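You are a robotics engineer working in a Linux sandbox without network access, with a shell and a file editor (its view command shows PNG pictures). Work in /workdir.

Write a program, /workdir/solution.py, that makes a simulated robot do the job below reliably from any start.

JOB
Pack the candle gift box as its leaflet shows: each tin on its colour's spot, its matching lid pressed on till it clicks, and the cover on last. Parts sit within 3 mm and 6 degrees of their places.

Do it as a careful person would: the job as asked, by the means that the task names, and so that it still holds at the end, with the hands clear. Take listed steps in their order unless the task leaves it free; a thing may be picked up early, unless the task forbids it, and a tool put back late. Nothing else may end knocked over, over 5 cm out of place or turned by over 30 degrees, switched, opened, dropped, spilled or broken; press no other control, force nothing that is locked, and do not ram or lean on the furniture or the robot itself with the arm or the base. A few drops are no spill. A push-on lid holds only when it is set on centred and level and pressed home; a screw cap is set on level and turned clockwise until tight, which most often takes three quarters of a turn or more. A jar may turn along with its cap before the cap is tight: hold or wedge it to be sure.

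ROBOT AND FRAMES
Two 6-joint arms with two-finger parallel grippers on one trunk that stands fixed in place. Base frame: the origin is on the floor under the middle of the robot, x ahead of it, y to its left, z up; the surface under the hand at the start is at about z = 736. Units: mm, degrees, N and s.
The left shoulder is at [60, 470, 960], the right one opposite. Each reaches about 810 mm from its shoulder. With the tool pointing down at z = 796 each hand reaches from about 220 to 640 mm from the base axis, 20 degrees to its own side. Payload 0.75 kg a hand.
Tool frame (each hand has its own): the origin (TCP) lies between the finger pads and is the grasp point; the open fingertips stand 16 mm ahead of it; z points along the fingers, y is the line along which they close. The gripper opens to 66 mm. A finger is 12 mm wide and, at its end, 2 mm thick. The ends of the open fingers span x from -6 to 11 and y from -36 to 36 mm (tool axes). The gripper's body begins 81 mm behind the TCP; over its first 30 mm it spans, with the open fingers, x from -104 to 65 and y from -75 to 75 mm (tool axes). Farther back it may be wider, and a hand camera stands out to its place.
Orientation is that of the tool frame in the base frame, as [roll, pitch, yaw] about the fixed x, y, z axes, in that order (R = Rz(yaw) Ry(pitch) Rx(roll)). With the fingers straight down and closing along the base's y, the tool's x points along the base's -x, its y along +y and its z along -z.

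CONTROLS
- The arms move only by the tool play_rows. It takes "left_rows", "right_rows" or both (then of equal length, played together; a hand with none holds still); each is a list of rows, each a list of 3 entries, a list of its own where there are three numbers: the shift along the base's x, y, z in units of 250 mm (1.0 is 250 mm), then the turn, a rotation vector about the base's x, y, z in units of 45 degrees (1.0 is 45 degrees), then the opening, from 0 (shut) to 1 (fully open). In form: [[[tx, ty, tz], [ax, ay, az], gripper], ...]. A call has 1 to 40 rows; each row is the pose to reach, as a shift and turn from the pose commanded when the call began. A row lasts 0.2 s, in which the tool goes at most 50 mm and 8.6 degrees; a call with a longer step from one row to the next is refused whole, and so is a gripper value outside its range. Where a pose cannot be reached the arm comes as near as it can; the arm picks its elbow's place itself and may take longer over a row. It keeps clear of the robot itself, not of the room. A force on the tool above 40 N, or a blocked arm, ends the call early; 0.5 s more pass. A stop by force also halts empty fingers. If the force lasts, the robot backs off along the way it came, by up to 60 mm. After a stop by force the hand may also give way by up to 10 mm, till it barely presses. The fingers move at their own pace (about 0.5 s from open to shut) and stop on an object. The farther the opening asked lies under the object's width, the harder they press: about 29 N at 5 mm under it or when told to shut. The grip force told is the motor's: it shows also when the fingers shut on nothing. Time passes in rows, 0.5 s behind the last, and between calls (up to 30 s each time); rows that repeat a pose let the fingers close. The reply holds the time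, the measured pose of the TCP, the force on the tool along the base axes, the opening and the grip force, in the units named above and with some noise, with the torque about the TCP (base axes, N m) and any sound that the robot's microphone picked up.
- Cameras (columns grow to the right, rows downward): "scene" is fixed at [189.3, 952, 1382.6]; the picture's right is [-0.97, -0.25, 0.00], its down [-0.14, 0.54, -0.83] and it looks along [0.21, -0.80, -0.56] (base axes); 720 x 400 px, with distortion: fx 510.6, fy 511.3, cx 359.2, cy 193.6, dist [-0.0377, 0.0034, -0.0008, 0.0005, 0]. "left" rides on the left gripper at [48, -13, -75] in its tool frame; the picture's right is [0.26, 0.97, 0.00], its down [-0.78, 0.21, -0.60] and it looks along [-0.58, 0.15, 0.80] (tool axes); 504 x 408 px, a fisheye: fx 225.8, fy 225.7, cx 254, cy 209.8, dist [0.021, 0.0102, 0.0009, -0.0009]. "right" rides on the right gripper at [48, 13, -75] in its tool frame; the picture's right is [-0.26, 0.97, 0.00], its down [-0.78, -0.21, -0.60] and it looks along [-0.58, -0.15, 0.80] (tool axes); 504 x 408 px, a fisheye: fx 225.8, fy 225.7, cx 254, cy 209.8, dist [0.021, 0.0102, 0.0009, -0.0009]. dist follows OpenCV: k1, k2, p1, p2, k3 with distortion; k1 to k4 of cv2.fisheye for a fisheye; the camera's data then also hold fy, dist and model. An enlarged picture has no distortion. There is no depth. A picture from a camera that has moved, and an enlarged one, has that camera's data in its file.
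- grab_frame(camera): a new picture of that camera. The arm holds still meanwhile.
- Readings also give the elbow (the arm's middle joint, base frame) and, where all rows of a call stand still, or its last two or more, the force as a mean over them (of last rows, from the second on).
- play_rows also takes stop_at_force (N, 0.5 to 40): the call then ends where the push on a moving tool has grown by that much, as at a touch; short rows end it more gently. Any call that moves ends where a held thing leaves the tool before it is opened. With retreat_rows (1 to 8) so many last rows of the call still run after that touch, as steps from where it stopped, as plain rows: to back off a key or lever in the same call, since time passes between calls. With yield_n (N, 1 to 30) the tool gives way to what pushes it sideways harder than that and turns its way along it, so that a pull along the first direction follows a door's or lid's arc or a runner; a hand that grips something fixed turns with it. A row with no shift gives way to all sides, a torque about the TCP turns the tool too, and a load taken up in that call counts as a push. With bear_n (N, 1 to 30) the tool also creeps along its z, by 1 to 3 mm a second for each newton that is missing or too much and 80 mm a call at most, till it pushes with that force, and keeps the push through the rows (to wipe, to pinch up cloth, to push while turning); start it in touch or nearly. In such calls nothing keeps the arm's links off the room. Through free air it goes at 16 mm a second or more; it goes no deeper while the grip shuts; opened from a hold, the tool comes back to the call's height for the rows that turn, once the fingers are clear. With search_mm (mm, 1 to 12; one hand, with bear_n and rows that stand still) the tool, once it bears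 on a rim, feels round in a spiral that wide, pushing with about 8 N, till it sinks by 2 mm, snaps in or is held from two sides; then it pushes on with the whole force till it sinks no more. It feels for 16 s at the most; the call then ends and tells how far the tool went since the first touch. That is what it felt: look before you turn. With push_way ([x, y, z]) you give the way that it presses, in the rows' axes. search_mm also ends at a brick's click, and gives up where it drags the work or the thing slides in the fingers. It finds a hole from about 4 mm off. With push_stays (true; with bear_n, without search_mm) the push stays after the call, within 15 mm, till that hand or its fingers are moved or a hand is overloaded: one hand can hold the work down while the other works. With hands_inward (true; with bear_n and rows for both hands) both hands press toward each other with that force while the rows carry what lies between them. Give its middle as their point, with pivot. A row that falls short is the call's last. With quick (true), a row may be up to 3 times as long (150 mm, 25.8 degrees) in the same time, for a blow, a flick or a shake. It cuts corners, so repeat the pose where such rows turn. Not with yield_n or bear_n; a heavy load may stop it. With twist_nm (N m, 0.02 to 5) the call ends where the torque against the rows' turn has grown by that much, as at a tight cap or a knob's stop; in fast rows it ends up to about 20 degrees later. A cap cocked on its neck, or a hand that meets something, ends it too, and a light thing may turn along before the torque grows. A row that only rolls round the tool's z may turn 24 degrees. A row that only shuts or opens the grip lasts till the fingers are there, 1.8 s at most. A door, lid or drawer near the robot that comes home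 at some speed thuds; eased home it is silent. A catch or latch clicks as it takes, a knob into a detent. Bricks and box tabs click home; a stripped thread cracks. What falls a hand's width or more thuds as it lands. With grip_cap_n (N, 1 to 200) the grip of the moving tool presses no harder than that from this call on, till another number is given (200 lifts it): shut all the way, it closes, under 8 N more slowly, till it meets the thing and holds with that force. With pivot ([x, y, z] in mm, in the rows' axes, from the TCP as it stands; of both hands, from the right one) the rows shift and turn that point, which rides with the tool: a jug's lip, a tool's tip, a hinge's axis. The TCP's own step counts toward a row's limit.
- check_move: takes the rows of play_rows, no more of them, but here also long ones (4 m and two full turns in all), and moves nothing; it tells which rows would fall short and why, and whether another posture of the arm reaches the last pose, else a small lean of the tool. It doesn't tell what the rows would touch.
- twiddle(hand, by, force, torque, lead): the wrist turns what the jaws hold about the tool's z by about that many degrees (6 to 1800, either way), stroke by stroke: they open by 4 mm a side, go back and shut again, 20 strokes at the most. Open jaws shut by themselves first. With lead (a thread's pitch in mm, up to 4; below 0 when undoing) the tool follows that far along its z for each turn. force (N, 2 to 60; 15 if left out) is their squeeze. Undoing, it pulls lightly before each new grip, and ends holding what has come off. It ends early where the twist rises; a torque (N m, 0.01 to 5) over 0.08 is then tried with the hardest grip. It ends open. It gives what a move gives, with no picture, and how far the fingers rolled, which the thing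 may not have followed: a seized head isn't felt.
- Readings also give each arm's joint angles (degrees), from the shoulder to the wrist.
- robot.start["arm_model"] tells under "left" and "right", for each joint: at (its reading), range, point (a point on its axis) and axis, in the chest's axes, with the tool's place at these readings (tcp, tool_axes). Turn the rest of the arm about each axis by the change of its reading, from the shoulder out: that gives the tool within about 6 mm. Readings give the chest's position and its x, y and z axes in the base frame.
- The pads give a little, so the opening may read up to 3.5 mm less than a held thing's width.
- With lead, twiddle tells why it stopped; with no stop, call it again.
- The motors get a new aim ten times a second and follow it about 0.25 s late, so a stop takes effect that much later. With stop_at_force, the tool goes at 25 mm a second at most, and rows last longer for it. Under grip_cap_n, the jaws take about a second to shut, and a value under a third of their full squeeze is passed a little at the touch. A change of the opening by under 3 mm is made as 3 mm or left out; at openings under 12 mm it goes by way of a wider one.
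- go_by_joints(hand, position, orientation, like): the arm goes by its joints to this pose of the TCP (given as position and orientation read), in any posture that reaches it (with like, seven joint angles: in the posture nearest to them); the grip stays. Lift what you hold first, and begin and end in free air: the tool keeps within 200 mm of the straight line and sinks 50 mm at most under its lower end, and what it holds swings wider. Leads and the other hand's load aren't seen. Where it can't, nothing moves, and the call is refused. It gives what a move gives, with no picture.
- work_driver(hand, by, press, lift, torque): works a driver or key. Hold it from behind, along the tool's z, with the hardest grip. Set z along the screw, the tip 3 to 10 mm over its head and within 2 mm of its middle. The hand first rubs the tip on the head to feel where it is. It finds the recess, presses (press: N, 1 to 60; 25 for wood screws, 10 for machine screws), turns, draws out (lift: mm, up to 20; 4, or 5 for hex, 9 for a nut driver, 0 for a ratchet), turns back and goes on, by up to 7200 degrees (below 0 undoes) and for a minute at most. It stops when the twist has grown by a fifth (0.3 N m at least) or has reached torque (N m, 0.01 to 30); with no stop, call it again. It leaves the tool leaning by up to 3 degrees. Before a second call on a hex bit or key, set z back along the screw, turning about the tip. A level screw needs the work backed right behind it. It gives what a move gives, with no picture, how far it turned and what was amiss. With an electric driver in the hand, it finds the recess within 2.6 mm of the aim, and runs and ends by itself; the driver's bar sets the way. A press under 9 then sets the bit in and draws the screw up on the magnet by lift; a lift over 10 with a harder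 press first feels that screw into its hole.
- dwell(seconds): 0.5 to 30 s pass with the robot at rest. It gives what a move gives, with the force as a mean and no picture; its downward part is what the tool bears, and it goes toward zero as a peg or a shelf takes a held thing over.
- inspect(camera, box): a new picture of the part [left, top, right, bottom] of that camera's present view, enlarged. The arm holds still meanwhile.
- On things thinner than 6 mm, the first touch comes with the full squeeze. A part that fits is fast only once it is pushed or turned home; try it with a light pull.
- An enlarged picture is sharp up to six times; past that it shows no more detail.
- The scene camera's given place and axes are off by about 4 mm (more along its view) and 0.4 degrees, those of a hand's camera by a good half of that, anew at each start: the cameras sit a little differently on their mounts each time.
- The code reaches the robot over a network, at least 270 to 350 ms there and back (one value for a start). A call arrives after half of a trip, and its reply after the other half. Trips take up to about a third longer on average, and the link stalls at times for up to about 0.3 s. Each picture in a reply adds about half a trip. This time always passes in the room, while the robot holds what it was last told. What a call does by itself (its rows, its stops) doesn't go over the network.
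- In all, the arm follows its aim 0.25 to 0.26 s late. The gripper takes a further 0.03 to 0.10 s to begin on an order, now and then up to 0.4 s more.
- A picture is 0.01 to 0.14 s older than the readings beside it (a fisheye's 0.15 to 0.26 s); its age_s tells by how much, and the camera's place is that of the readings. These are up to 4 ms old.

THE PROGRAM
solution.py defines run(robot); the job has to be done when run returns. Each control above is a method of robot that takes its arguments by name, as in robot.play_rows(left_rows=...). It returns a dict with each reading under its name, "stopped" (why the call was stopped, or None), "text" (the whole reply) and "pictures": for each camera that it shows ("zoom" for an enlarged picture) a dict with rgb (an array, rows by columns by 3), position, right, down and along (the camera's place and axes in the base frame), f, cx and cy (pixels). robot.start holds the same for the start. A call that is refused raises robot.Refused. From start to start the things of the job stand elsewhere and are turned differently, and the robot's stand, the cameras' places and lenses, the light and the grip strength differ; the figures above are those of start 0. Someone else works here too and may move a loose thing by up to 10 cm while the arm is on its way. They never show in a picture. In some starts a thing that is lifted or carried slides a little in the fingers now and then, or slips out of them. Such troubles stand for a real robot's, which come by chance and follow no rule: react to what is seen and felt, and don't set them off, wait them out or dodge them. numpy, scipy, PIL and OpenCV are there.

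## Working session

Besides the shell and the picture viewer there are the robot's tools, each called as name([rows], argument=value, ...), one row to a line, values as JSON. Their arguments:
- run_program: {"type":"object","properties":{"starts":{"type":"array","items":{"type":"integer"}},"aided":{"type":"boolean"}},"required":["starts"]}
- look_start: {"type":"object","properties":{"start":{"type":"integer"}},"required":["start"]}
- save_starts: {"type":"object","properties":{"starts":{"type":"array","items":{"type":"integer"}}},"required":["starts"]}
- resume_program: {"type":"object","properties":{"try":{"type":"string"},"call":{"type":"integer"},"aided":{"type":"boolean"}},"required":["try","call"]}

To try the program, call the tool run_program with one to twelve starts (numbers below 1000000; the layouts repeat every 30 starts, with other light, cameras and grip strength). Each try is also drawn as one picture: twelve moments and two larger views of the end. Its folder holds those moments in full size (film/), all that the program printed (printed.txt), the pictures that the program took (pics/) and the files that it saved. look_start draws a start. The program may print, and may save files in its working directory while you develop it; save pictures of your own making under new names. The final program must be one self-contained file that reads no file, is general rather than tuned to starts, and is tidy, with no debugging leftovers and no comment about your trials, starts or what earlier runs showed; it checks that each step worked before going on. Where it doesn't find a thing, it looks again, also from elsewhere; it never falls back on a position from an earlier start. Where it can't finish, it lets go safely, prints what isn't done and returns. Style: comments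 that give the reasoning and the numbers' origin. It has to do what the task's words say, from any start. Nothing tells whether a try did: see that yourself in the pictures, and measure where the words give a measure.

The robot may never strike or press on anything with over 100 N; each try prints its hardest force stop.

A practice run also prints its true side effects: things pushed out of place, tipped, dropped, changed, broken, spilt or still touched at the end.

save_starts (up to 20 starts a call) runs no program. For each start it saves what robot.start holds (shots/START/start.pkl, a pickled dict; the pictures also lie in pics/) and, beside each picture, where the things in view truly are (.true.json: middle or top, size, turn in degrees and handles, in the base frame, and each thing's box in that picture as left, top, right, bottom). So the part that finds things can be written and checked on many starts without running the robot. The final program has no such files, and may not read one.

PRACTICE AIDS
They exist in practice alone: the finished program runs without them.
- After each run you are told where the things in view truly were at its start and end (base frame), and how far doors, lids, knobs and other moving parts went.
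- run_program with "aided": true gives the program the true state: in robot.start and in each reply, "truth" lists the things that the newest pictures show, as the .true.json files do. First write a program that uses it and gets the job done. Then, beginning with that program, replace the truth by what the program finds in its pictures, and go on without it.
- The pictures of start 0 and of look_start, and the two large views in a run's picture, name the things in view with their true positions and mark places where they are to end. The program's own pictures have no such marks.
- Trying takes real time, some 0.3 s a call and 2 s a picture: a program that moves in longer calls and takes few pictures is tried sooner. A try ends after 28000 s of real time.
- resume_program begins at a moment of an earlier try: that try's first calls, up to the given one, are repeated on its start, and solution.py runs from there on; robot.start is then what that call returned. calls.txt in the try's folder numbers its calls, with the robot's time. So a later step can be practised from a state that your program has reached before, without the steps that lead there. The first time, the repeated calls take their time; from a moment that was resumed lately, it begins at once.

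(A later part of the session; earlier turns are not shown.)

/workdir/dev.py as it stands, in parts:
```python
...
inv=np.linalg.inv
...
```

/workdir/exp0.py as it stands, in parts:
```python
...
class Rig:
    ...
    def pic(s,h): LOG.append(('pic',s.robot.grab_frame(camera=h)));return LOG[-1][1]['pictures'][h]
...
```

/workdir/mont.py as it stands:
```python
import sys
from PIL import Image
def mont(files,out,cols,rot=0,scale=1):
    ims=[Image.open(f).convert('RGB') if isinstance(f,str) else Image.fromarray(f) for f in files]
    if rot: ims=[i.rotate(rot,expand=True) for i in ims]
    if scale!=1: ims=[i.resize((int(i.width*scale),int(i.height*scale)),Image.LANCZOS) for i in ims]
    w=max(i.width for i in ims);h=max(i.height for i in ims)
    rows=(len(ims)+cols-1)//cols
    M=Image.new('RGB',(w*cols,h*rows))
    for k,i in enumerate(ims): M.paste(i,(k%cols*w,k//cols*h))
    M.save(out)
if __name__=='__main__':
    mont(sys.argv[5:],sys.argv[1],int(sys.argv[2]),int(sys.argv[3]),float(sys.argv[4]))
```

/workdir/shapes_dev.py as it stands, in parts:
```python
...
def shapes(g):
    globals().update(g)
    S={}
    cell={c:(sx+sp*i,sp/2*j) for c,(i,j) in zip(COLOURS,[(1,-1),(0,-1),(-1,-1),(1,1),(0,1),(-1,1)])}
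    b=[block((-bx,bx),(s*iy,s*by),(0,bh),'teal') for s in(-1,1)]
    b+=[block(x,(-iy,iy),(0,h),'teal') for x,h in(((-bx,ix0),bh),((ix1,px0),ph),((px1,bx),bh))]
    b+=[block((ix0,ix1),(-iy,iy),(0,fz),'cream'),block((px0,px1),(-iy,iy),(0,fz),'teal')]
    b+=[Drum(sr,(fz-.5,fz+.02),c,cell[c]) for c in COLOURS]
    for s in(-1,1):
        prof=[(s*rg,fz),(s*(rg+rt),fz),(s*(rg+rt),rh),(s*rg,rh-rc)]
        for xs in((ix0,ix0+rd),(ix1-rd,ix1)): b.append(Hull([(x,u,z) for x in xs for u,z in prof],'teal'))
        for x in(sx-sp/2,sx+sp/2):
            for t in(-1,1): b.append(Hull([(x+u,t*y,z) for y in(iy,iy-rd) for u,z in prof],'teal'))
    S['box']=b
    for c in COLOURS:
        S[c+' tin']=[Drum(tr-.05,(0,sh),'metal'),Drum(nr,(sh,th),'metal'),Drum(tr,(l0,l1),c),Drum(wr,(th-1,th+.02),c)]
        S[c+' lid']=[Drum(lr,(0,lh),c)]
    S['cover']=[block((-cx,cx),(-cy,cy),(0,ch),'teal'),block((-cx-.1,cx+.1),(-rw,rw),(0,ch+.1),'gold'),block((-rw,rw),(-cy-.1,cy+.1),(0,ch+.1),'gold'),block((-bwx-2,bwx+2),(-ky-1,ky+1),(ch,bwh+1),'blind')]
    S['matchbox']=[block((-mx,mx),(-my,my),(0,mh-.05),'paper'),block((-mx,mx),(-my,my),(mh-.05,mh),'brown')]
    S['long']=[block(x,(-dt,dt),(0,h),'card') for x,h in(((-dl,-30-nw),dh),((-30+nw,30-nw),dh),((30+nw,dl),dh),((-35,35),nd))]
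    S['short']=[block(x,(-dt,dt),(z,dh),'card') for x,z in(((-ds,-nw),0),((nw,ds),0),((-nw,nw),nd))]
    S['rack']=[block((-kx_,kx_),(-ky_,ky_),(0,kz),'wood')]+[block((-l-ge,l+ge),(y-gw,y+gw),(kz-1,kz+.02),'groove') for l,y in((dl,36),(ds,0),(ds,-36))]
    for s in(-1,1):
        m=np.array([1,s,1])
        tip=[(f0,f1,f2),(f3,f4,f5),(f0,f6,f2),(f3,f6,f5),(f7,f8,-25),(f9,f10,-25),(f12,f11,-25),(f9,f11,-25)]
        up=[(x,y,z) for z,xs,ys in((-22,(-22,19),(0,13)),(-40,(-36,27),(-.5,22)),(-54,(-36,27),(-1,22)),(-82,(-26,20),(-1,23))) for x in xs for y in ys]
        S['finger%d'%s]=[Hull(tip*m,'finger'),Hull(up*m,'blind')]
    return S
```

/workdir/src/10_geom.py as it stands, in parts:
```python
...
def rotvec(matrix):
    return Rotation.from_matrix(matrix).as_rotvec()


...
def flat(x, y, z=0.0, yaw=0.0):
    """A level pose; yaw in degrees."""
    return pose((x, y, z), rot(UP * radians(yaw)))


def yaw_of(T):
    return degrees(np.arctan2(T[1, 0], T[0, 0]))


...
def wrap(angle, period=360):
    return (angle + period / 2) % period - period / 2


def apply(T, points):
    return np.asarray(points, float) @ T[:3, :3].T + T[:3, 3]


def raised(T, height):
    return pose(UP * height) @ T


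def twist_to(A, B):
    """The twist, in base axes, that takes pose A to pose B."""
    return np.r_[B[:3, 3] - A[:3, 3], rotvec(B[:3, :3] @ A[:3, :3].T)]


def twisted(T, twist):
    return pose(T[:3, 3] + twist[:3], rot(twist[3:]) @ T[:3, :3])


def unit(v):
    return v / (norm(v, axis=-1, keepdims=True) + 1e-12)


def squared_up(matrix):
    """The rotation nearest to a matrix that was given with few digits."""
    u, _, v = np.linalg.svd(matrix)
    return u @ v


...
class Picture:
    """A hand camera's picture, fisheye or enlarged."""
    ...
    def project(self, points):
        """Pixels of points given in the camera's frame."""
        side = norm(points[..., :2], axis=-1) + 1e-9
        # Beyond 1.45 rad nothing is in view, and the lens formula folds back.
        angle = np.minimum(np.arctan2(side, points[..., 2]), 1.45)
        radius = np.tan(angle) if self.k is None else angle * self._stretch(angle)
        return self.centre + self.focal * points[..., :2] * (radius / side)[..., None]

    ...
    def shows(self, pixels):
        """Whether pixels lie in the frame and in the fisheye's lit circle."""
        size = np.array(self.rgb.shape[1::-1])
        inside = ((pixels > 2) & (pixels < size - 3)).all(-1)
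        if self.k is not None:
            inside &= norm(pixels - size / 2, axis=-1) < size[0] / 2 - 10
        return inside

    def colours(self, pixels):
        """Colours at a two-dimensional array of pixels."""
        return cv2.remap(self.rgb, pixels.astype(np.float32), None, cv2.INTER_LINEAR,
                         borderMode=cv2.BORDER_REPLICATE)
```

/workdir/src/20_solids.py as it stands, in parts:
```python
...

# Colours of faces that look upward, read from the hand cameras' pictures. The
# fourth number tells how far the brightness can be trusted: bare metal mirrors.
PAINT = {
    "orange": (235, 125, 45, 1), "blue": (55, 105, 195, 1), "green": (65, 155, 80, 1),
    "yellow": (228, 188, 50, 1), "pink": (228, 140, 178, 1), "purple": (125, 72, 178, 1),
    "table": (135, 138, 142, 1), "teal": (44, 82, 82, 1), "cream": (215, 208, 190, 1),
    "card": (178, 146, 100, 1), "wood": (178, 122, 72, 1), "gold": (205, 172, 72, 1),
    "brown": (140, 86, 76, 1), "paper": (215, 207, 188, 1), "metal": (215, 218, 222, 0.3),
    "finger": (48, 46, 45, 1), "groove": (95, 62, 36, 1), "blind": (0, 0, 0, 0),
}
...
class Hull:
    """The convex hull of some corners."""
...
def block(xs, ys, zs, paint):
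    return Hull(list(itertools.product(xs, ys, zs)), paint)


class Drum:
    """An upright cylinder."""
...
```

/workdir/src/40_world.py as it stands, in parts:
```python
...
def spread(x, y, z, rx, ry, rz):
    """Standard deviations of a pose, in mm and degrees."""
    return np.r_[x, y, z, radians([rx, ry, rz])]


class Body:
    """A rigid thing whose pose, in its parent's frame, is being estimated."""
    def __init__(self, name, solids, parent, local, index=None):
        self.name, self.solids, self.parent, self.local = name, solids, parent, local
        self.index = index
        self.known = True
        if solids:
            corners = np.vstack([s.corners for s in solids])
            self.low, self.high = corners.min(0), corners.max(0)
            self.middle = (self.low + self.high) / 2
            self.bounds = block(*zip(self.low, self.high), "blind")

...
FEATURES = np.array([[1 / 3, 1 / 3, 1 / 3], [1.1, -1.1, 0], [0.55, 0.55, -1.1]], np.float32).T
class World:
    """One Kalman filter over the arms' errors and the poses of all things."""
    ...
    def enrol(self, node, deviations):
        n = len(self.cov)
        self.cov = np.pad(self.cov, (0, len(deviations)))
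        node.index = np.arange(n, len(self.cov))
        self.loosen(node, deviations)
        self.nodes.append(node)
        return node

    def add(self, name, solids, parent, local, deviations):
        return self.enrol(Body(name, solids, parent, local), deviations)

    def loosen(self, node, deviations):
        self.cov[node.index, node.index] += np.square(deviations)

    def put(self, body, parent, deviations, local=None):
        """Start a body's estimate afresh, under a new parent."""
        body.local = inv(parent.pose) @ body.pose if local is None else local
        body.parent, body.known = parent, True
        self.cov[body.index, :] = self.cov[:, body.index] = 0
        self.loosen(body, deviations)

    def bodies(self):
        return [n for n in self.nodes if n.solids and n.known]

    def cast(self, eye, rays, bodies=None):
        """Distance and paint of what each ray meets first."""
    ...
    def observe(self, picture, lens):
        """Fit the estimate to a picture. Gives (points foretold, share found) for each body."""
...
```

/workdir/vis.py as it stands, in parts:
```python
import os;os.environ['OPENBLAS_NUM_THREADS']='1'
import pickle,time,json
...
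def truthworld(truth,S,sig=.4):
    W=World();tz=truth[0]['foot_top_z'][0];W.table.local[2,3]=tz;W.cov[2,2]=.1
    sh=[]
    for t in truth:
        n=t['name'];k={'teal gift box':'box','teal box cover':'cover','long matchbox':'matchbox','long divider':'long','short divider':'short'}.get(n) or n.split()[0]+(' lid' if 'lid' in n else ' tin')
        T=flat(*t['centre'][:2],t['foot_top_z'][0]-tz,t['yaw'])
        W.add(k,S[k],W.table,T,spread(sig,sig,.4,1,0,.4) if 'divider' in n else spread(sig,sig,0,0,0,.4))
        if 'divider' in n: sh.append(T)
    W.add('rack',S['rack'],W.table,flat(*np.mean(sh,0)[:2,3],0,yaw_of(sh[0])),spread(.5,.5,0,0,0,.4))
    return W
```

View /workdir/tmp/a.png

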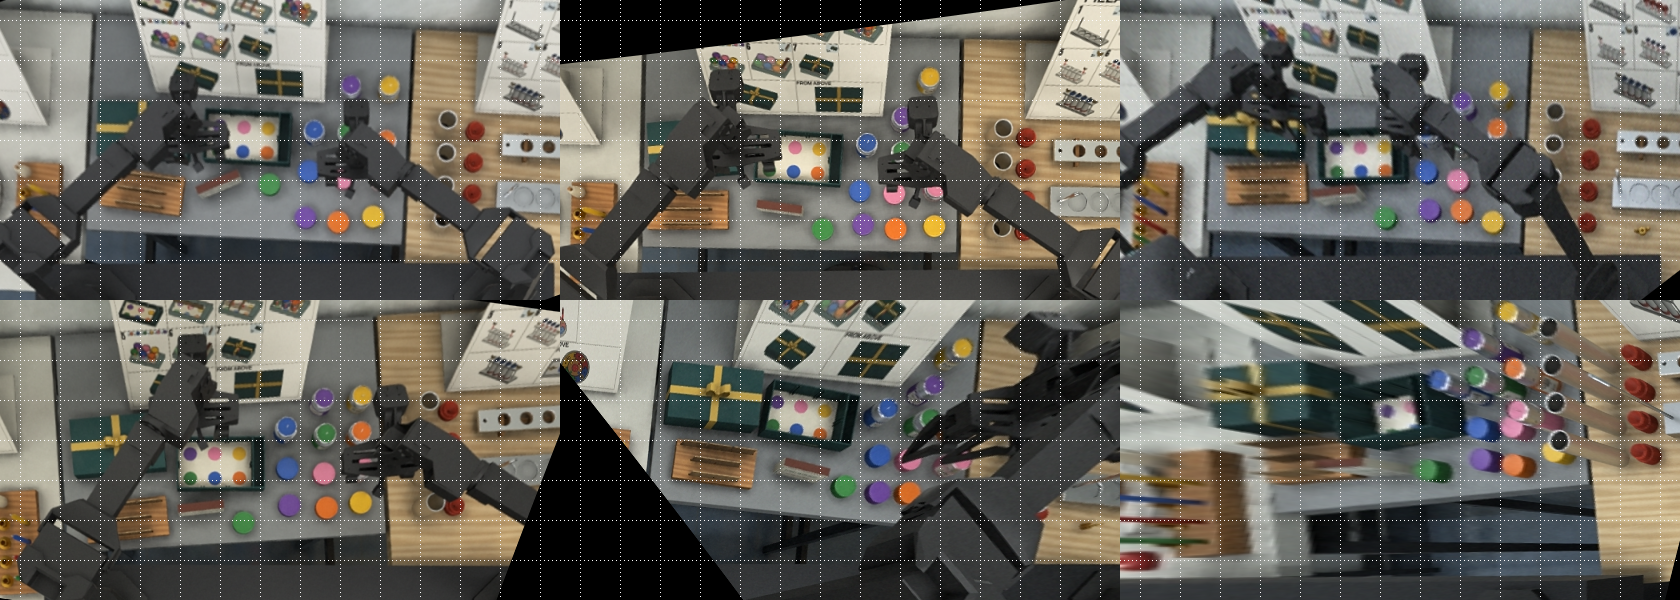

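```bash
cd /workdir; cat > src/30_things.py <<'E'
# ---------------------------------------------------------------- the kit
# Sizes were measured by fitting these models to close pictures of the parts.
# Each thing's frame lies in the middle of its foot, x along its length, z up.

TABLE_Z = 738.0  # the given 736 mm, give or take the stand; refined by the cameras

# The box: x points to the matchbox pocket. Its walls are 3 mm thick.
BOX_HALF, BOX_RIM, BOX_FLOOR = (105.8, 62.2), 32.6, 3.2
WELL_X, WELL_Y, POCKET_X = (-103.0, 75.9), 59.3, (78.9, 103.0)
WELL_MIDDLE, PITCH, SPOT_RADIUS = -13.5, 60.5, 16.8
# The colours in the leaflet's order, and where their spots are printed.
COLOURS = ("orange", "blue", "green", "yellow", "pink", "purple")
SPOTS = {colour: (WELL_MIDDLE + PITCH * (1 - i % 3), PITCH * (i // 3 - 0.5))
         for i, colour in enumerate(COLOURS)}
CROSSINGS = (WELL_MIDDLE + PITCH / 2, WELL_MIDDLE - PITCH / 2)

LONG_HALF, SHORT_HALF, DIVIDER_HEIGHT = 88.5, 58.4, 27.9
RACK_SLOTS, RACK_FLOOR = (36.0, 0.0, -36.0), 5.0
TIN_RADIUS, TIN_SHOULDER, TIN_TOP, NECK_RADIUS = 26.0, 31.0, 41.6, 24.0
LID_RADIUS, LID_HEIGHT = 26.3, 13.9
MATCHBOX_HALF, MATCHBOX_HEIGHT = (54.9, 9.8), 42.0
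COVER_HALF, COVER_TOP, BOW_TOP = (110.6, 67.0), 34.8, 57.0
SHEET_HALF, SHEET_LENGTH, SHEET_LEAN = 211.0, 300.0, radians(30.5)


def both(half):
    return -half, half


def box_solids():
    (x, y), walls = BOX_HALF, (0, BOX_RIM)
    solids = [block(both(x), (s * WELL_Y, s * y), walls, "teal") for s in (-1, 1)]
    solids += [block(xs, both(WELL_Y), walls, "teal")
               for xs in ((-x, WELL_X[0]), (WELL_X[1], POCKET_X[0]), (POCKET_X[1], x))]
    solids += [block(WELL_X, both(WELL_Y), (0, BOX_FLOOR), "cream"),
               block(POCKET_X, both(WELL_Y), (0, BOX_FLOOR), "teal")]
    solids += [Drum(SPOT_RADIUS, (2, BOX_FLOOR + 0.02), c, SPOTS[c]) for c in COLOURS]
    # Pairs of ribs, 3.8 mm apart and bevelled at the top, guide the dividers' ends.
    for s in (-1, 1):
        rib = [(s * 1.9, BOX_FLOOR), (s * 4.9, BOX_FLOOR), (s * 4.9, 30.1), (s * 1.9, 28.5)]
        for wall, inward in zip(WELL_X, (4.1, -4.1)):
            solids.append(Hull([(wall + d, u, z) for d in (0, inward) for u, z in rib], "teal"))
        for at, side in itertools.product(CROSSINGS, (-1, 1)):
            solids.append(Hull([(at + u, side * (WELL_Y - d), z)
                                for d in (0, 4.1) for u, z in rib], "teal"))
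    return solids


def divider_solids(half, notches, web):
    """A 3 mm card; at each notch only the web's heights are left."""
    ends = [-half] + [at + d for at in notches for d in both(2.0)] + [half]
    solids = [block(ends[i:i + 2], both(1.4), (0, DIVIDER_HEIGHT), "card")
              for i in range(0, len(ends), 2)]
    return solids + [block((at - 2, at + 2), both(1.4), web, "card") for at in notches]


def rack_solids():
    grooves = [block(both(half + 3), (y - 2.8, y + 2.8), (11, 12.22), "groove")
               for half, y in zip((LONG_HALF, SHORT_HALF, SHORT_HALF), RACK_SLOTS)]
    return [block(both(100), both(48), (0, 12.2), "wood")] + grooves


def tin_solids(colour):
    """Body, neck, label and wax."""
    return [Drum(TIN_RADIUS - 0.05, (0, TIN_SHOULDER), "metal"),
            Drum(NECK_RADIUS, (TIN_SHOULDER, TIN_TOP - 0.5), "metal"),
            Drum(TIN_RADIUS, (4.2, 26.2), colour),
            Drum(21.8, (TIN_TOP - 0.1, TIN_TOP), colour)]


def matchbox_solids():
    xs, ys, top = both(MATCHBOX_HALF[0]), both(MATCHBOX_HALF[1]), MATCHBOX_HEIGHT
    return [block(xs, ys, (0, top - 0.05), "paper"), block(xs, ys, (top - 0.05, top), "brown")]


def cover_solids():
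    """Shell, two ribbons, and the bow, whose folds are not modelled."""
    (x, y), ribbon = COVER_HALF, both(9.2)
    return [block(both(x), both(y), (0, COVER_TOP), "teal"),
            block(both(x + 0.1), ribbon, (0, COVER_TOP + 0.1), "gold"),
            block(ribbon, both(y + 0.1), (0, COVER_TOP + 0.1), "gold"),
            block(both(31), both(10.5), (COVER_TOP, BOW_TOP + 1), "blind")]


def on_sheet(x, up, proud=0.0):
    """A point of the leaflet, which leans back from its foot."""
    s, c = np.sin(SHEET_LEAN), np.cos(SHEET_LEAN)
    return x, up * s - proud * c, up * c + proud * s


def leaflet_solids():
    """The sheet and its boldest drawing, the shut box from above."""
    def patch(xs, ups, proud, paint):
        return Hull([on_sheet(*p) for p in itertools.product(xs, ups, (-2, proud))], paint)
    return [patch(both(SHEET_HALF), (0, SHEET_LENGTH), 0, "sheet"),
            patch((46, 160), (10.4, 79.3), 0.05, "teal"),
            patch((46, 160), (40.1, 49.6), 0.1, "gold"),
            patch((98.3, 107.7), (10.4, 79.3), 0.1, "gold")]


def finger_solids(side):
    """A finger, y counted outward from its pad: the exact tip, and the rest roughly."""
    tip = [(x, y, 15.7) for x in (-0.3, 9.6) for y in (0, 1.8)]
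    tip += [(18, 0, -25), (18.1, 18.3, -25), (-14.1, 3.6, -25), (-14.1, 18.3, -25)]
    rest = [(x, y, z) for z, xs, ys in ((-14, (-13, 16.5), (-0.3, 14)), (-40, (-36, 27), (-0.5, 23)),
                                        (-54, (-36, 27), (-1, 23)), (-82, (-26, 20), (-1, 24)))
            for x in xs for y in ys]
    mirror = np.array([1, side, 1])
    return [Hull(tip * mirror, "finger"), Hull(rest * mirror, "blind")]


# The gripper's rail, its motor, and the bracket that stands out at its back (tool axes).
PALM = (((-26, 22), (-76, 76), (-108, -81)), ((-30, 25), (-28, 28), (-215, -108)),
        ((-106, -30), (-24, 24), (-160, -100)))

# Ranges of hue (degrees), saturation and value by which a paint is searched for.
HUES = {
    "orange": (10, 36, 0.5, 1, 0.4, 1), "yellow": (39, 64, 0.42, 1, 0.4, 1),
    "green": (100, 152, 0.28, 1, 0.25, 1), "blue": (200, 234, 0.48, 1, 0.25, 1),
    "purple": (250, 293, 0.28, 1, 0.2, 1), "pink": (297, 356, 0.15, 0.65, 0.45, 1),
    "teal": (150, 206, 0.22, 1, 0.08, 0.6), "gold": (36, 64, 0.35, 1, 0.35, 1),
    "wood": (16, 43, 0.33, 0.8, 0.25, 1), "brown": (-14, 22, 0.24, 0.62, 0.25, 0.85),
    "white": (0, 360, 0, 0.26, 0.5, 1),
}


def grid(xs, ys, z):
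    return np.array([(x, y, z) for x in xs for y in ys], float)


def ring(radius, z, n=10):
    a = np.linspace(0, 2 * np.pi, n, endpoint=False)
    return np.c_[radius * np.cos(a), radius * np.sin(a), np.full(n, z)]


def outline(x, y, z):
    return np.vstack([grid(np.linspace(-x, x, 7)[1:-1], both(y), z),
                      grid(both(x), np.linspace(-y, y, 5)[1:-1], z)])


def probes(kind, colour):
    """How a thing is recognised: groups of (paint, 1 if there or -1 if not, points)."""
    if kind in ("tin", "lid"):
        top, radius = (TIN_TOP, 21.8) if kind == "tin" else (LID_HEIGHT, LID_RADIUS)
        return [(colour, 1, ring(radius - 5, top)), (colour, 1, ring(9, top, 5)),
                (colour, -1, ring(radius + 5, top, 14))]
    if kind == "box":
        spots = [(c, 1, ring(9, BOX_FLOOR, 4) + (*SPOTS[c], 0)) for c in COLOURS]
        return spots + 2 * [("white", 1, grid(CROSSINGS, (-25, 0, 25), BOX_FLOOR)),
                            ("teal", 1, outline(104, 61, BOX_RIM / 2))]
    if kind == "cover":
        return [("teal", 1, grid((-100, -60, -20, 20, 60, 100), (-58, -22, 22, 58), COVER_TOP)),
                ("gold", 1, grid((-100, -75, -50, 50, 75, 100), both(4), COVER_TOP)),
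                ("gold", 1, grid(both(4), (-58, -40, -25, 25, 40, 58), COVER_TOP))]
    if kind == "rack":
        return [("wood", 1, outline(94, 42, 12)), ("wood", -1, outline(107, 55, 12)),
                ("wood", 1, grid((-60, 0, 60), both(18), 12))]
    if kind == "matchbox":
        return [("brown", 1, grid(np.linspace(-49, 49, 7), both(4), MATCHBOX_HEIGHT))] * 2 + [
            ("brown", -1, outline(61, 16, MATCHBOX_HEIGHT))]
    return [("teal", 1, np.array([on_sheet(x, u) for x in (54, 88, 118, 152) for u in (22, 68)])),
            ("gold", 1, np.array([on_sheet(x, 45) for x in (56, 80, 126, 150)]
                                 + [on_sheet(103, u) for u in (22, 68)])),
            ("white", 1, np.array([on_sheet(x, u) for x in (20, 36, 170, 186) for u in (22, 68)]))]


E
sed -i 's/"finger": (48, 46, 45, 1), "groove": (95, 62, 36, 1), "blind": (0, 0, 0, 0),/"finger": (48, 46, 45, 1), "groove": (95, 62, 36, 1), "sheet": (250, 248, 244, 1),\n    "blind": (0, 0, 0, 0),/' src/20_solids.py
cat > src/50_arm.py <<'E'
# ---------------------------------------------------------------- the arms

class Trouble(Exception):
    """A step did not go as planned."""


JOINTS = [0, 1, 3, 4, 5, 6]     # the third of the seven readings belongs to no joint
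WRIST_LENGTH = 200.0            # wrist to TCP, from the arm model
REACH = (235.0, 594.0)          # shoulder to wrist; the arm is straight at 606 mm
FULL_GAP = 66.0
STRAIGHT_DOWN = np.diag([-1.0, 1.0, -1.0])
# A joint stops short of its aim by its friction, and hangs below it by its load
# (for a lever of 500 mm). Both were measured by swinging the joints to and fro.
FRICTION = radians([0.18, 0.68, 0.38, 0.12, 0.10, 0.22])
SAG = radians([0.0, 1.15, 0.7, 3.0, 1.5, 0.0])
# The cameras' places in the tool frame, as the task gives them.
LENS_PLACE = {"left": (48, -13, -75), "right": (48, 13, -75)}


def tool_axes(yaw, lean):
    """Fingers down, camera facing yaw, the wrist leaning back from there (degrees).

    The fingers always close along a level line, so upright things stay upright.
    """
    return rot(UP * radians(yaw)) @ rot((0, -radians(lean), 0)) @ STRAIGHT_DOWN


def heading(T):
    """The yaw of tool_axes for a tool pose."""
    return degrees(np.arctan2(-T[0, 1], T[1, 1]))


def wrist_of(T):
    return T[:3, 3] - WRIST_LENGTH * T[:3, 2]


class Arm:
    """One arm. Its joints' zero errors and its camera's seat are part of the estimate."""

    solids = ()

    def __init__(self, robot, world, hand):
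        self.robot, self.world, self.hand = robot, world, hand
        start, model = robot.start, robot.start["arm_model"][hand]
        chest = np.array(start["chest position"], float)
        self.zero = radians(model["at"])[JOINTS]
        self.limits = radians(model["range"])[JOINTS]
        self.points = np.array(model["point"])[JOINTS] + chest
        self.axes = unit(np.array(model["axis"])[JOINTS])
        self.home = pose(model["tcp"] + chest, squared_up(np.array(model["tool_axes"]).T))
        self.shoulder = self.points[1]
        self.q = self.zero.copy()
        self.read(start)
        self.mount = inv(self.chain(self.q)[0]) @ Picture(hand, start["pictures"][hand]).read

        self.parent = world.add("stand", [], None, pose(self.shoulder), spread(2, 2, 1, 0.6, 0.6, 0.3))
        self.offsets = np.zeros(6)
        world.enrol(self, radians([1.2, 0.7, 0.7, 3.5, 2.0, 2.0]))
        # However the joints are off, the fingertips are within some 5 mm of their reading.
        J, own = self.chain(self.q)[1][:3], np.ix_(self.index, self.index)
        world.cov[own] = inv(inv(world.cov[own]) + J.T @ J / 5 ** 2)
        self.tool = world.add("palm", [block(*b, "blind") for b in PALM], self, np.eye(4), np.zeros(6))
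        self.lens = world.add("lens", [], self.tool, pose(LENS_PLACE[hand], self.mount[:3, :3]),
                              spread(1.8, 1.8, 2.2, 0.3, 0.3, 0.3))
        self.fingers = {s: world.add("finger", finger_solids(s), self.tool, np.eye(4), np.zeros(6))
                        for s in (-1, 1)}
        self.set_fingers()

        # Rows count from the commanded pose, which is not told. At the start it points
        # straight down, and the arm hangs below it by its sag.
        aim = self.chain(self.q + self.sag(self.q))[0]
        self.command = pose(aim[:3, 3], tool_axes(heading(aim), 0))
        self.side = np.zeros(6)         # which way each joint last moved, from -1 to 1
        self.trim = np.zeros((2, 6))    # learnt extra aim, after moving down and after up
        self.opening = 1.0
        self.held = None

    # -- kinematics

    def chain(self, q):
        """The tool's pose, its Jacobian and the joints' axes for these angles."""
        T, points, axes = np.eye(4), [], []
        for axis, point, turn in zip(self.axes, self.points, q - self.zero):
            points.append(apply(T, point))
            axes.append(T[:3, :3] @ axis)
            R = rot(axis * turn)
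            T = T @ pose(point - R @ point, R)
        T, axes = T @ self.home, np.array(axes)
        return T, np.c_[np.cross(axes, T[:3, 3] - np.array(points)), axes].T

    def solve(self, T, q):
        """Joint angles near q for a pose of the bare chain, or None."""
        q = q.copy()
        for _ in range(40):
            now, J = self.chain(q)
            error = twist_to(now, T)
            if np.abs(error).max() < 1e-5:
                return q
            step = np.linalg.lstsq(J, error, rcond=None)[0]
            q += step * min(1.0, 0.3 / np.abs(step).max())
        return None

    def stand(self):
        return self.parent.pose @ pose(-self.shoulder)

    def true_pose(self, q):
        return self.stand() @ self.chain(q + self.offsets)[0]

    @property
    def pose(self):
        return self.true_pose(self.q)

    def sensitivity(self, points, pulls):
        (T, J), S = self.chain(self.q + self.offsets), self.stand()
        pulls, arms = pulls @ S[:3, :3], apply(inv(S), points) - T[:3, 3]
        return np.c_[pulls, np.cross(arms, pulls)] @ J

    def correct(self, change):
        self.offsets = self.offsets + change

    def lineage(self):
        return [self, self.parent]

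    def stretch(self, T):
        return norm(wrist_of(T) - self.parent.local[:3, 3])

    def angles_for(self, T, near=None):
        """The readings at which the tool truly has this pose, or None."""
        near = self.zero if near is None else near
        q = self.solve(inv(self.stand()) @ T, near + self.offsets)
        if q is None:
            return None
        q -= self.offsets
        margin = radians(4)
        return q if ((q > self.limits[:, 0] + margin) & (q < self.limits[:, 1] - margin)).all() else None

    def reaches(self, T):
        """In reach, and 20 degrees clear of the straight wrist, where it would flip."""
        if not REACH[0] < self.stretch(T) < REACH[1]:
            return False
        q = self.angles_for(T)
        return q is not None and q[4] > radians(20)

    def sag(self, q):
        """The hand's weight acts about 120 mm behind the TCP."""
        T, J = self.chain(q)
        return SAG * (J[2] + np.cross(J[3:].T, -120 * T[:3, 2])[:, 2]) / 500

    # -- moving

    def read(self, reply):
        h = self.hand
        T = pose(reply[h + "_position"],
                 Rotation.from_euler("xyz", reply[h + "_orientation"], degrees=True).as_matrix())
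        self.q = radians(reply[h + "_joint angles"])[JOINTS]
        self.refine(T)
        self.gap = reply[h + "_finger_gap"]
        self.force = np.array(reply[h + "_ft_force"], float)

    def refine(self, T):
        """Angles are told to 0.1 degrees, a millimetre at the tool; a pose tells them finer."""
        q = self.solve(T, self.q)
        if q is not None:
            self.q = q

    def set_fingers(self):
        for side, finger in self.fingers.items():
            finger.local = pose((0, side * self.gap / 2, 0))

    def aim(self, q):
        """The pose to command so that the joints come to rest at q."""
        up = (1 + self.side) / 2
        extra = self.sag(q) + FRICTION * self.side + (1 - up) * self.trim[0] + up * self.trim[1]
        return self.chain(q + extra)[0]

    def send(self, aims, **options):
        """Play commanded poses, split up as the limits of rows and calls demand."""
        steps, last = [], self.command
        for aim in aims:
            twist = twist_to(last, aim)
            n = int(max(norm(twist[:3]) / 48, degrees(norm(twist[3:])) / 8.4)) + 1
            steps += [twisted(last, twist * (i + 1) / n) for i in range(n)]
            last = aim
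        for first in range(0, len(steps), 40):
            part = steps[first:first + 40]
            twists = [twist_to(self.command, T) for T in part]
            rows = [[(t[:3] / 250).tolist(), (degrees(t[3:]) / 45).tolist(), float(self.opening)]
                    for t in twists]
            try:
                reply = self.robot.play_rows(**{self.hand + "_rows": rows}, **options)
            except self.robot.Refused as refusal:
                raise Trouble(f"a move was refused: {refusal}") from None
            self.read(reply)
            self.set_fingers()
            self.command = part[-1]
            if reply["stopped"]:
                # The robot now holds about where it stopped.
                self.side = np.zeros(6)
                self.command = self.aim(self.q)
                raise Trouble(f"the {self.hand} arm was stopped: {reply['stopped']}")
        return reply

    def follow(self, path, rest=2, free=True):
        """Go through joint angles, aiming past each joint's friction; learn from the miss."""
        aims, last = [], self.q
        for q in path:
            before = self.side
            self.side = np.clip(before + (q - last) / radians(0.08), -1, 1)
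            if not aims and np.abs((self.side - before) * FRICTION).max() > radians(0.3):
                aims.append(self.aim(last))     # take up the slack, so that all start together
            aims.append(self.aim(q))
            last = q
        start = self.q
        reply = self.send(aims + aims[-1:] * rest)
        if free and rest:
            moved = (np.abs(self.side) == 1) & (np.ptp([start, *path], axis=0) > radians(0.25))
            miss = np.clip(last - self.q, -radians(1), radians(1)) * moved
            same = np.array([self.side < 0, self.side > 0])
            self.trim = np.clip(self.trim + miss * np.where(same, 0.7, 0.35), -0.08, 0.08)
        return reply

    def line(self, start, goal, step):
        """Poses from start to goal, easing in and out. The wrist goes straight, so it
        stays in reach; the tool's height changes evenly."""
        turn = wrap(heading(goal) - heading(start))
        lean = rotvec(rot(-UP * radians(turn)) @ goal[:3, :3] @ start[:3, :3].T)
        length = max(norm(goal[:3, 3] - start[:3, 3]), 6 * np.hypot(turn, degrees(norm(lean))))
        n = int(1.3 * length / step) + 1
        poses = []
        for u in np.arange(1, n + 1) / n:
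            u -= 0.3 * np.sin(2 * np.pi * u) / (2 * np.pi)
            R = rot(UP * radians(turn) * u) @ rot(lean * u) @ start[:3, :3]
            place = (1 - u) * wrist_of(start) + u * wrist_of(goal) + WRIST_LENGTH * R[:, 2]
            place[2] = (1 - u) * start[2, 3] + u * goal[2, 3]
            poses.append(pose(place, R))
        return poses

    def go(self, *goals, step=40.0, rest=2, free=True):
        """Move the tool through true poses, step mm a row at most."""
        path, q, start = [], self.q, self.pose
        for goal in goals:
            for T in self.line(start, goal, step):
                q = self.angles_for(T, q)
                if q is None:
                    raise Trouble(f"the {self.hand} arm cannot reach {T[:3, 3].round()}")
                path.append(q)
            start = goal
        return self.follow(path, rest, free)

    def settle(self, goal, within, tries=4):
        """Come to rest on a pose in free air, every joint ready to go on downward.

        An approach from the same side repeats within 0.4 mm, so each one is
        trimmed by the miss of the one before.
        """
        q, above = self.angles_for(goal, self.q), self.angles_for(raised(goal, 5), self.q)
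        if q is None or above is None:
            raise Trouble(f"the {self.hand} arm cannot reach {goal[:3, 3].round()}")
        down = q - above
        side = np.where(np.abs(down) > radians(0.04), np.sign(down), np.where(self.side < 0, -1, 1))
        back = side * np.maximum(np.abs(down), radians(0.35))
        for _ in range(tries):
            error = twist_to(self.pose, goal)
            if norm(error[:2]) < within and abs(error[2]) < 2 * within and norm(error[3:]) < within / 80:
                return
            self.follow([q - back, q - back, q - back / 2, q])

    def grip(self, gap, **options):
        """Set the fingers' gap (mm) with the arm at rest."""
        self.opening = float(np.clip(gap / FULL_GAP, 0, 1))
        return self.send([self.command] * 3, **options)


E
cat > src/60_sight.py <<'E'
# ---------------------------------------------------------------- seeing

MAP_STEP = 3.0                              # mm a cell of the search maps
MAP_LOW, MAP_HIGH = (120, -620), (920, 720)  # all that either arm can reach
# A thing counts as seen when this share of its foretold edges is there. Tins mirror
# and carry print, and card differs little from the wooden rack, so less is asked of them.
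SEEN_SHARE = {"tin": 0.5, "lid": 0.65, "divider": 0.3, "leaflet": 0.4}
USUAL_SHARE = 0.55


def paint_maps(picture):
    hue, saturation, value = cv2.split(cv2.cvtColor(
        cv2.GaussianBlur(picture.rgb / 255, (0, 0), 0.8), cv2.COLOR_RGB2HSV))
    return {name: ((hue - h0) % 360 <= h1 - h0) & (saturation >= s0) & (saturation <= s1)
            & (value >= v0) & (value <= v1 + 0.01) for name, (h0, h1, s0, s1, v0, v1) in HUES.items()}


class Search:
    """Looks for things anywhere on the table in one picture, by their paints."""

    def __init__(self, world, picture, camera):
        self.world, self.picture, self.camera = world, picture, camera
        self.paints, self.layers, self.maps = paint_maps(picture), {}, {}
        rows, columns = picture.rgb.shape[:2]
        pixels = np.stack(np.meshgrid(np.arange(1, columns, 3), np.arange(1, rows, 3)), -1)
        rays = picture.rays(pixels).reshape(-1, 3) @ camera[:3, :3].T
        bare = (world.cast(camera[:3, 3], rays)[1] == PAINT["table"]).all(1)
        bare = bare.reshape(pixels.shape[:2]) & picture.shows(pixels)
        # What the fingers or known things hide counts neither for nor against.
        self.open = cv2.resize(bare.astype(np.float32), (columns, rows), interpolation=cv2.INTER_NEAREST)
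        self.cells = np.stack(np.meshgrid(*(np.arange(a, b, MAP_STEP) for a, b in zip(MAP_LOW, MAP_HIGH)),
                                          indexing="ij"), -1)

    def map(self, paint, z):
        """Seen from above at a height: 1 where the paint is, -1 where not, 0 if hidden."""
        if z not in self.layers:
            points = np.dstack([self.cells, np.full(self.cells.shape[:2], self.world.table.local[2, 3] + z)])
            pixels = self.picture.project(apply(inv(self.camera), points))
            way = unit(points - self.camera[:3, 3])
            pixels[way[..., 2] > -0.36] = -9    # too flat a view to place a thing by
            self.layers[z] = pixels.astype(np.float32)
        if (paint, z) not in self.maps:
            votes = (2 * self.paints[paint] - 1).astype(np.float32) * self.open
            self.maps[paint, z] = np.pad(cv2.remap(votes, self.layers[z], None, cv2.INTER_LINEAR), 70)
        return self.maps[paint, z]

    def candidates(self, body, yaws, count):
        """The best places for a body, as (score, pose on the table)."""
        groups, (nx, ny) = probes(body.kind, body.colour), self.cells.shape[:2]
        scores = np.zeros((len(yaws), nx, ny), np.float32)
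        for score, yaw in zip(scores, yaws):
            for paint, sign, points in groups:
                steps = (apply(flat(0, 0, 0, yaw), points)[:, :2] / MAP_STEP).round().astype(int) + 70
                votes = sum(self.map(paint, z)[i:i + nx, j:j + ny] for (i, j), z in zip(steps, points[:, 2]))
                score += votes * (sign / len(points) / len(groups))
            score[:] = cv2.GaussianBlur(score, (0, 0), 0.8)
        found = []
        for _ in range(count):
            k, i, j = np.unravel_index(scores.argmax(), scores.shape)
            if scores[k, i, j] < 0.5:
                break
            found.append((scores[k, i, j], flat(*self.cells[i, j], 0, yaws[k])))
            scores[:, norm(self.cells - self.cells[i, j], axis=2) < 40] = 0
        return found

    def likeness(self, body, local):
        """How well a drawing of a round thing at about this pose fits the picture."""
        ghost = Body(body.name, body.solids, self.world.table, local)
        middle = apply(inv(self.camera) @ ghost.pose, ghost.middle)
        half = int(42 * self.picture.focal[0] / norm(middle)) + 4
        span = np.arange(-half, half + 1)
        pixels = self.picture.project(middle) + np.stack(np.meshgrid(span, span), -1)
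        inner = pixels[4:-4, 4:-4]
        rays = self.picture.rays(inner).reshape(-1, 3) @ self.camera[:3, :3].T
        paint = self.world.cast(self.camera[:3, 3], rays, [ghost])[1].reshape(*inner.shape[:2], 4)
        drawn = cv2.GaussianBlur((paint[..., :3] @ FEATURES).astype(np.float32), (0, 0), 1.0)
        return cv2.matchTemplate(self.picture.colours(pixels) @ FEATURES, drawn, cv2.TM_CCOEFF_NORMED).max()

    def find(self, body, twin=None):
        """A pose for the body, or None. Its twin is the tin or lid of the same colour."""
        if twin is None:
            # The rack and the leaflet face the robot; the others may lie any way round.
            reach = {"box": 180, "leaflet": 24}.get(body.kind, 90)
            found = self.candidates(body, np.arange(-reach, reach, 4.0) - 90, 1)
            return found[0][1] if found else None
        best, eye = (0.72, None), self.camera[:3, 3] - self.world.table.local[:3, 3]
        for _, local in self.candidates(body, [0.0], 3):
            # The twin's top, on the same line of sight, must explain the picture less well.
            ray = local[:3, 3] + UP * body.high[2] - eye
            other = eye + ray * (twin.high[2] - eye[2]) / ray[2]
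            fit = self.likeness(body, local)
            if fit > max(best[0], self.likeness(twin, flat(*other[:2]))):
                best = (fit, local)
        return best[1]


class Scene:
    """The arms, the kit and the estimate, kept up to date picture by picture."""

    def __init__(self, robot):
        self.robot, self.world = robot, World()
        self.table = self.world.table
        self.arms = {hand: Arm(robot, self.world, hand) for hand in HANDS}
        self.things = []
        self.box = self.thing("box", "box", box_solids())
        self.cover = self.thing("cover", "cover", cover_solids())
        self.leaflet = self.thing("leaflet", "leaflet", leaflet_solids())
        self.rack = self.thing("rack", "rack", rack_solids())
        self.matchbox = self.thing("matchbox", "matchbox", matchbox_solids())
        self.lids = {c: self.thing(c + " lid", "lid", [Drum(LID_RADIUS, (0, LID_HEIGHT), c)], c)
                     for c in COLOURS}
        self.tins = {c: self.thing(c + " tin", "tin", tin_solids(c), c) for c in COLOURS}
        short = divider_solids(SHORT_HALF, [0], (14, DIVIDER_HEIGHT))
        self.dividers = [
            self.thing("long divider", "divider", divider_solids(LONG_HALF, both(PITCH / 2), (0, 13.5))),
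            self.thing("first short divider", "divider", short),
            self.thing("second short divider", "divider", short)]
        self.report = {}

    def thing(self, name, kind, solids, colour=None):
        body = self.world.add(name, solids, self.table, np.eye(4), np.zeros(6))
        body.kind, body.colour, body.known = kind, colour, False
        self.things.append(body)
        return body

    def twin(self, body):
        return {"tin": self.lids, "lid": self.tins}.get(body.kind, {}).get(body.colour)

    def seen(self, body, points=12):
        """Whether the last picture bore out where the body is thought to be."""
        count, share = self.report.get(body, (0, 0))
        return count >= points and share >= SEEN_SHARE.get(body.kind, USUAL_SHARE)

    def missed(self, body):
        return self.report.get(body, (0, 0))[0] >= 20 and not self.seen(body)

    def look(self, arm, zoom=None):
        """Take a picture with a hand's camera and bring the estimate up to date."""
        if zoom is None:
            data = self.robot.grab_frame(camera=arm.hand)["pictures"][arm.hand]
        else:
            data = self.robot.inspect(camera=arm.hand, box=zoom)["pictures"]["zoom"]
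        self.digest(arm, Picture(arm.hand, data))

    def digest(self, arm, picture):
        world = self.world
        arm.refine(picture.read @ inv(arm.mount))
        # The arm model is good to about this much, and loose things may have been nudged.
        for each in self.arms.values():
            world.put(each.tool, each, spread(0.2, 0.2, 0.2, 0.06, 0.06, 0.06), np.eye(4))
        for body in self.things:
            if body.known and body.parent is self.table:
                world.loosen(body, spread(0.15, 0.15, 0, 0, 0, 0.05))
        before = world.snapshot()
        self.report = world.observe(picture, arm.lens)
        wanted = [b for b in self.things if b.kind != "divider"
                  and (not b.known or b.parent is self.table and self.missed(b))]
        # Big things first: they steady the estimate, and they hide the spots and the
        # drawings that could be taken for tins or lids.
        places = {}
        for group in ([b for b in wanted if not b.colour], [b for b in wanted if b.colour]):
            if group:
                self.seek(arm, picture, group, places, before)
        for body in wanted:
            body.astray = self.missed(body)
        for body in self.things:
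            if self.seen(body):
                body.astray = False

    def seek(self, arm, picture, group, places, before):
        """Search for these bodies, and fit the picture again with those that prove true."""
        world = self.world
        old = {body: self.report.get(body, (0, 0))[1] for body in group}
        now = world.snapshot()
        for body in group:
            body.known = False
        search = Search(world, picture, arm.lens.pose)
        fresh = {body: search.find(body, self.twin(body)) for body in group}
        fresh = {body: inv(arm.lens.pose) @ self.table.pose @ local
                 for body, local in fresh.items() if local is not None}
        world.restore(now)
        while fresh:
            world.restore(before)
            for body, in_view in {**places, **fresh}.items():
                self.introduce(body, arm.lens.pose, in_view)
            report = world.observe(picture, arm.lens)
            false = [b for b in fresh if report.get(b, (0, 0))[0] < 12 or report[b][1]
                     < max(old[b] + 0.1, SEEN_SHARE.get(b.kind, USUAL_SHARE))]
            if not false:
                self.report = report
                places.update(fresh)
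                return
            for body in false:
                del fresh[body]
        world.restore(now)

    def introduce(self, body, camera, in_view):
        """Stand a body on the table where the camera's line of sight to its top leads."""
        T, top = inv(self.table.pose) @ camera @ in_view, probes(body.kind, body.colour)[0][2].mean(0)
        eye = apply(inv(self.table.pose), camera[:3, 3])
        ray = apply(T, top) - eye
        place = eye + ray * (top[2] - eye[2]) / ray[2] - apply(flat(0, 0, 0, yaw_of(T)), top)
        self.world.put(body, self.table, spread(4, 4, 0, 0, 0, 0 if body.colour else 2.5),
                       flat(*place[:2], 0, yaw_of(T)))
        if body is self.rack:
            for divider, y in zip(self.dividers, RACK_SLOTS):
                if not divider.known:
                    self.world.put(divider, body, spread(0.7, 0.3, 0.2, 1, 0, 0.1), flat(0, y, RACK_FLOOR))


E
python3 - <<'E'
s=open('src/40_world.py').read()
s=s.replace('''    def bodies(self):''','''    def snapshot(self):
        return self.cov.copy(), [dict(vars(node)) for node in self.nodes]

    def restore(self, snapshot):
        self.cov = snapshot[0].copy()
        for node, fields in zip(self.nodes, snapshot[1]):
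            vars(node).update(fields)

    def bodies(self):''').replace("        self.known = True\n","        self.known = True\n        self.astray = False     # not where it was last seen, and not yet found again\n",1)
open('src/40_world.py','w').write(s)
E
cat > lib.py <<'E'
import os;os.environ['OPENBLAS_NUM_THREADS']='1'
import pickle,time,json,glob,sys
for f in sorted(glob.glob('/workdir/src/*.py')): exec(compile(open(f).read(),f,'exec'))
np.set_printoptions(suppress=True,precision=2,linewidth=200)
from mont import mont
def overlay(pic,W,sc=2):
    e,off,s,miss,found=W.last
    im=cv2.resize(pic.rgb.astype(np.uint8),None,fx=sc,fy=sc,interpolation=cv2.INTER_CUBIC)
    for p,f in zip(e['pixels']+e['across']*(off-miss)[:,:1],found): cv2.circle(im,tuple(((p+.5)*sc-.5).round().astype(int)),1,(0,255,0) if f else(255,0,0),-1)
    return im
def tname(n): return {'teal gift box':'box','teal box cover':'cover','long matchbox':'matchbox'}.get(n) or n.replace('candle ','').replace('tin lid','lid')
E
cat > t1.py <<'E'
from lib import *
import multiprocessing as mp
class Rb: pass
def one(s):
    rb=Rb();rb.start=pickle.load(open(f'shots/{s}/start.pkl','rb'));t0=time.time();S=Scene(rb);tr={}
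    for c in('left','right','scene'):
        for t in json.load(open(f'shots/{s}/pics/000_{c}.true.json'))['things']: tr[tname(t['name'])]=t
    for h in HANDS: S.digest(S.arms[h],Picture(h,rb.start['pictures'][h]))
    er={b.name:round(float(norm(b.pose[:2,3]-tr[b.name]['centre'][:2])),1) for b in S.things if b.known and b.name in tr}
    return f"{s} {time.time()-t0:.0f}s dz {S.table.local[2,3]-tr['box']['foot_top_z'][0]:.1f} med {np.median(list(er.values())):.1f} bad { {k:v for k,v in er.items() if v>15} } missing {[b.name for b in S.things if not b.known and b.kind!='divider']} leaf {S.leaflet.local[:2,3].round()} {yaw_of(S.leaflet.local):.0f}"
with mp.Pool(2) as P: print('\n'.join(P.map(one,range(20))))
E
python3 t1.py
```

```text
0 3s dz -6.1 med 23.9 bad {'green lid': 16.4, 'yellow lid': 30.5, 'pink lid': 23.6, 'purple lid': 22.6, 'orange tin': 30.4, 'green tin': 24.2, 'yellow tin': 34.4, 'pink tin': 29.0, 'purple tin': 27.2, 'long divider': 16.2} missing ['cover', 'blue lid', 'blue tin'] leaf [649. 167.] -87
1 2s dz -0.4 med 6.0 bad {} missing ['cover', 'leaflet', 'blue tin'] leaf [-0. -0.] 0
2 2s dz -1.2 med 12.4 bad {'yellow lid': 18.4, 'orange tin': 16.3, 'yellow tin': 16.3, 'pink tin': 16.6} missing ['leaflet', 'blue tin'] leaf [-0.  0.] -0
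3 2s dz -1.9 med 18.0 bad {'box': 23.5, 'matchbox': 28.5, 'green lid': 22.7, 'yellow lid': 21.6, 'pink lid': 17.8, 'purple lid': 21.8, 'blue tin': 18.1, 'pink tin': 16.6} missing ['cover', 'leaflet', 'rack', 'blue lid'] leaf [-0.  0.] 0
4 2s dz -0.5 med 14.2 bad {'green lid': 15.7, 'yellow lid': 18.8, 'purple lid': 16.3, 'orange tin': 17.3, 'pink tin': 17.1} missing ['leaflet', 'blue tin', 'yellow tin'] leaf [ 0. -0.] 0
5 2s dz -6.7 med 30.7 bad {'box': 34.6, 'cover': 33.0, 'matchbox': 30.7, 'green lid': 31.6, 'pink lid': 36.1, 'purple lid': 32.1, 'orange tin': 18.0, 'yellow tin': 25.4, 'purple tin': 17.5, 'long divider': 31.0} missing ['leaflet', 'blue tin'] leaf [-0. -0.] 0
6 3s dz -3.6 med 18.1 bad {'box': 19.2, 'matchbox': 21.7, 'green lid': 19.8, 'yellow lid': 20.5, 'pink lid': 18.4, 'purple lid': 19.3, 'orange tin': 16.5, 'blue tin': 17.2, 'green tin': 16.6, 'pink tin': 17.9, 'purple tin': 15.8} missing ['cover', 'rack'] leaf [660. 194.] -92
7 2s dz 4.2 med 13.9 bad {'box': 20.2, 'cover': 28.2, 'matchbox': 21.1, 'green lid': 16.5, 'yellow tin': 19.7, 'long divider': 28.2} missing ['leaflet', 'blue tin'] leaf [-0.  0.] -0
8 2s dz -1.0 med 12.0 bad {'yellow lid': 16.7, 'yellow tin': 17.4} missing ['leaflet'] leaf [0. 0.] 0
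9 2s dz -1.8 med 10.9 bad {'orange tin': 15.2, 'yellow tin': 18.8, 'long divider': 15.9} missing ['cover', 'leaflet', 'blue tin'] leaf [ 0. -0.] 0
10 2s dz 4.0 med 14.4 bad {'yellow lid': 17.9, 'pink lid': 15.3, 'orange tin': 16.9, 'pink tin': 17.1, 'purple tin': 15.6, 'long divider': 15.4} missing ['leaflet', 'yellow tin'] leaf [0. 0.] 0
11 2s dz -15.1 med 38.8 bad {'box': 36.4, 'matchbox': 25.8, 'green lid': 30.5, 'yellow lid': 38.0, 'pink lid': 38.8, 'purple lid': 30.9, 'orange tin': 45.1, 'green tin': 43.2, 'yellow tin': 62.5, 'pink tin': 40.9, 'purple tin': 50.9} missing ['cover', 'rack', 'blue lid', 'blue tin'] leaf [674. 224.] -91
12 2s dz -5.0 med 18.0 bad {'box': 17.1, 'cover': 16.6, 'matchbox': 17.8, 'green lid': 18.2, 'yellow lid': 19.5, 'pink lid': 18.7, 'purple lid': 18.3, 'orange tin': 19.2, 'blue tin': 17.3, 'green tin': 18.8, 'yellow tin': 17.5, 'pink tin': 19.1, 'purple tin': 17.9, 'long divider': 17.6} missing ['leaflet'] leaf [-0. -0.] -0
13 2s dz -5.0 med 9.8 bad {'cover': 16.5} missing ['rack', 'blue lid'] leaf [663. 101.] -98
14 2s dz 3.1 med 17.0 bad {'yellow lid': 23.1, 'pink lid': 18.5, 'purple lid': 15.3, 'orange tin': 24.1, 'blue tin': 15.5, 'green tin': 19.4, 'yellow tin': 26.3, 'pink tin': 23.5, 'purple tin': 22.5} missing ['leaflet'] leaf [-0. -0.] -0
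15 2s dz 3.1 med 14.9 bad {'yellow lid': 21.0, 'pink lid': 16.9, 'purple lid': 15.9, 'orange tin': 18.5, 'pink tin': 19.9} missing ['leaflet', 'blue tin', 'yellow tin'] leaf [0. 0.] -0
16 2s dz -3.5 med 23.4 bad {'box': 26.5, 'matchbox': 32.6, 'green lid': 29.3, 'yellow lid': 21.5, 'pink lid': 23.3, 'purple lid': 28.8, 'orange tin': 22.9, 'green tin': 20.9, 'yellow tin': 23.4, 'pink tin': 22.2, 'purple tin': 22.2, 'long divider': 39.8} missing ['cover', 'leaflet', 'blue tin'] leaf [0. 0.] 0
17 2s dz 5.1 med 8.8 bad {} missing ['leaflet', 'pink lid', 'blue tin', 'green tin', 'purple tin'] leaf [-0.  0.] -0
18 2s dz -9.8 med 19.1 bad {'matchbox': 16.5, 'green lid': 17.7, 'yellow lid': 24.0, 'purple lid': 18.8, 'orange tin': 21.9, 'green tin': 18.6, 'yellow tin': 22.2, 'pink tin': 22.1, 'purple tin': 19.4} missing ['cover', 'rack', 'pink lid', 'blue tin'] leaf [617. 113.] -92
19 2s dz -8.7 med 3.3 bad {} missing ['cover', 'blue tin'] leaf [588. 172.] -90
```

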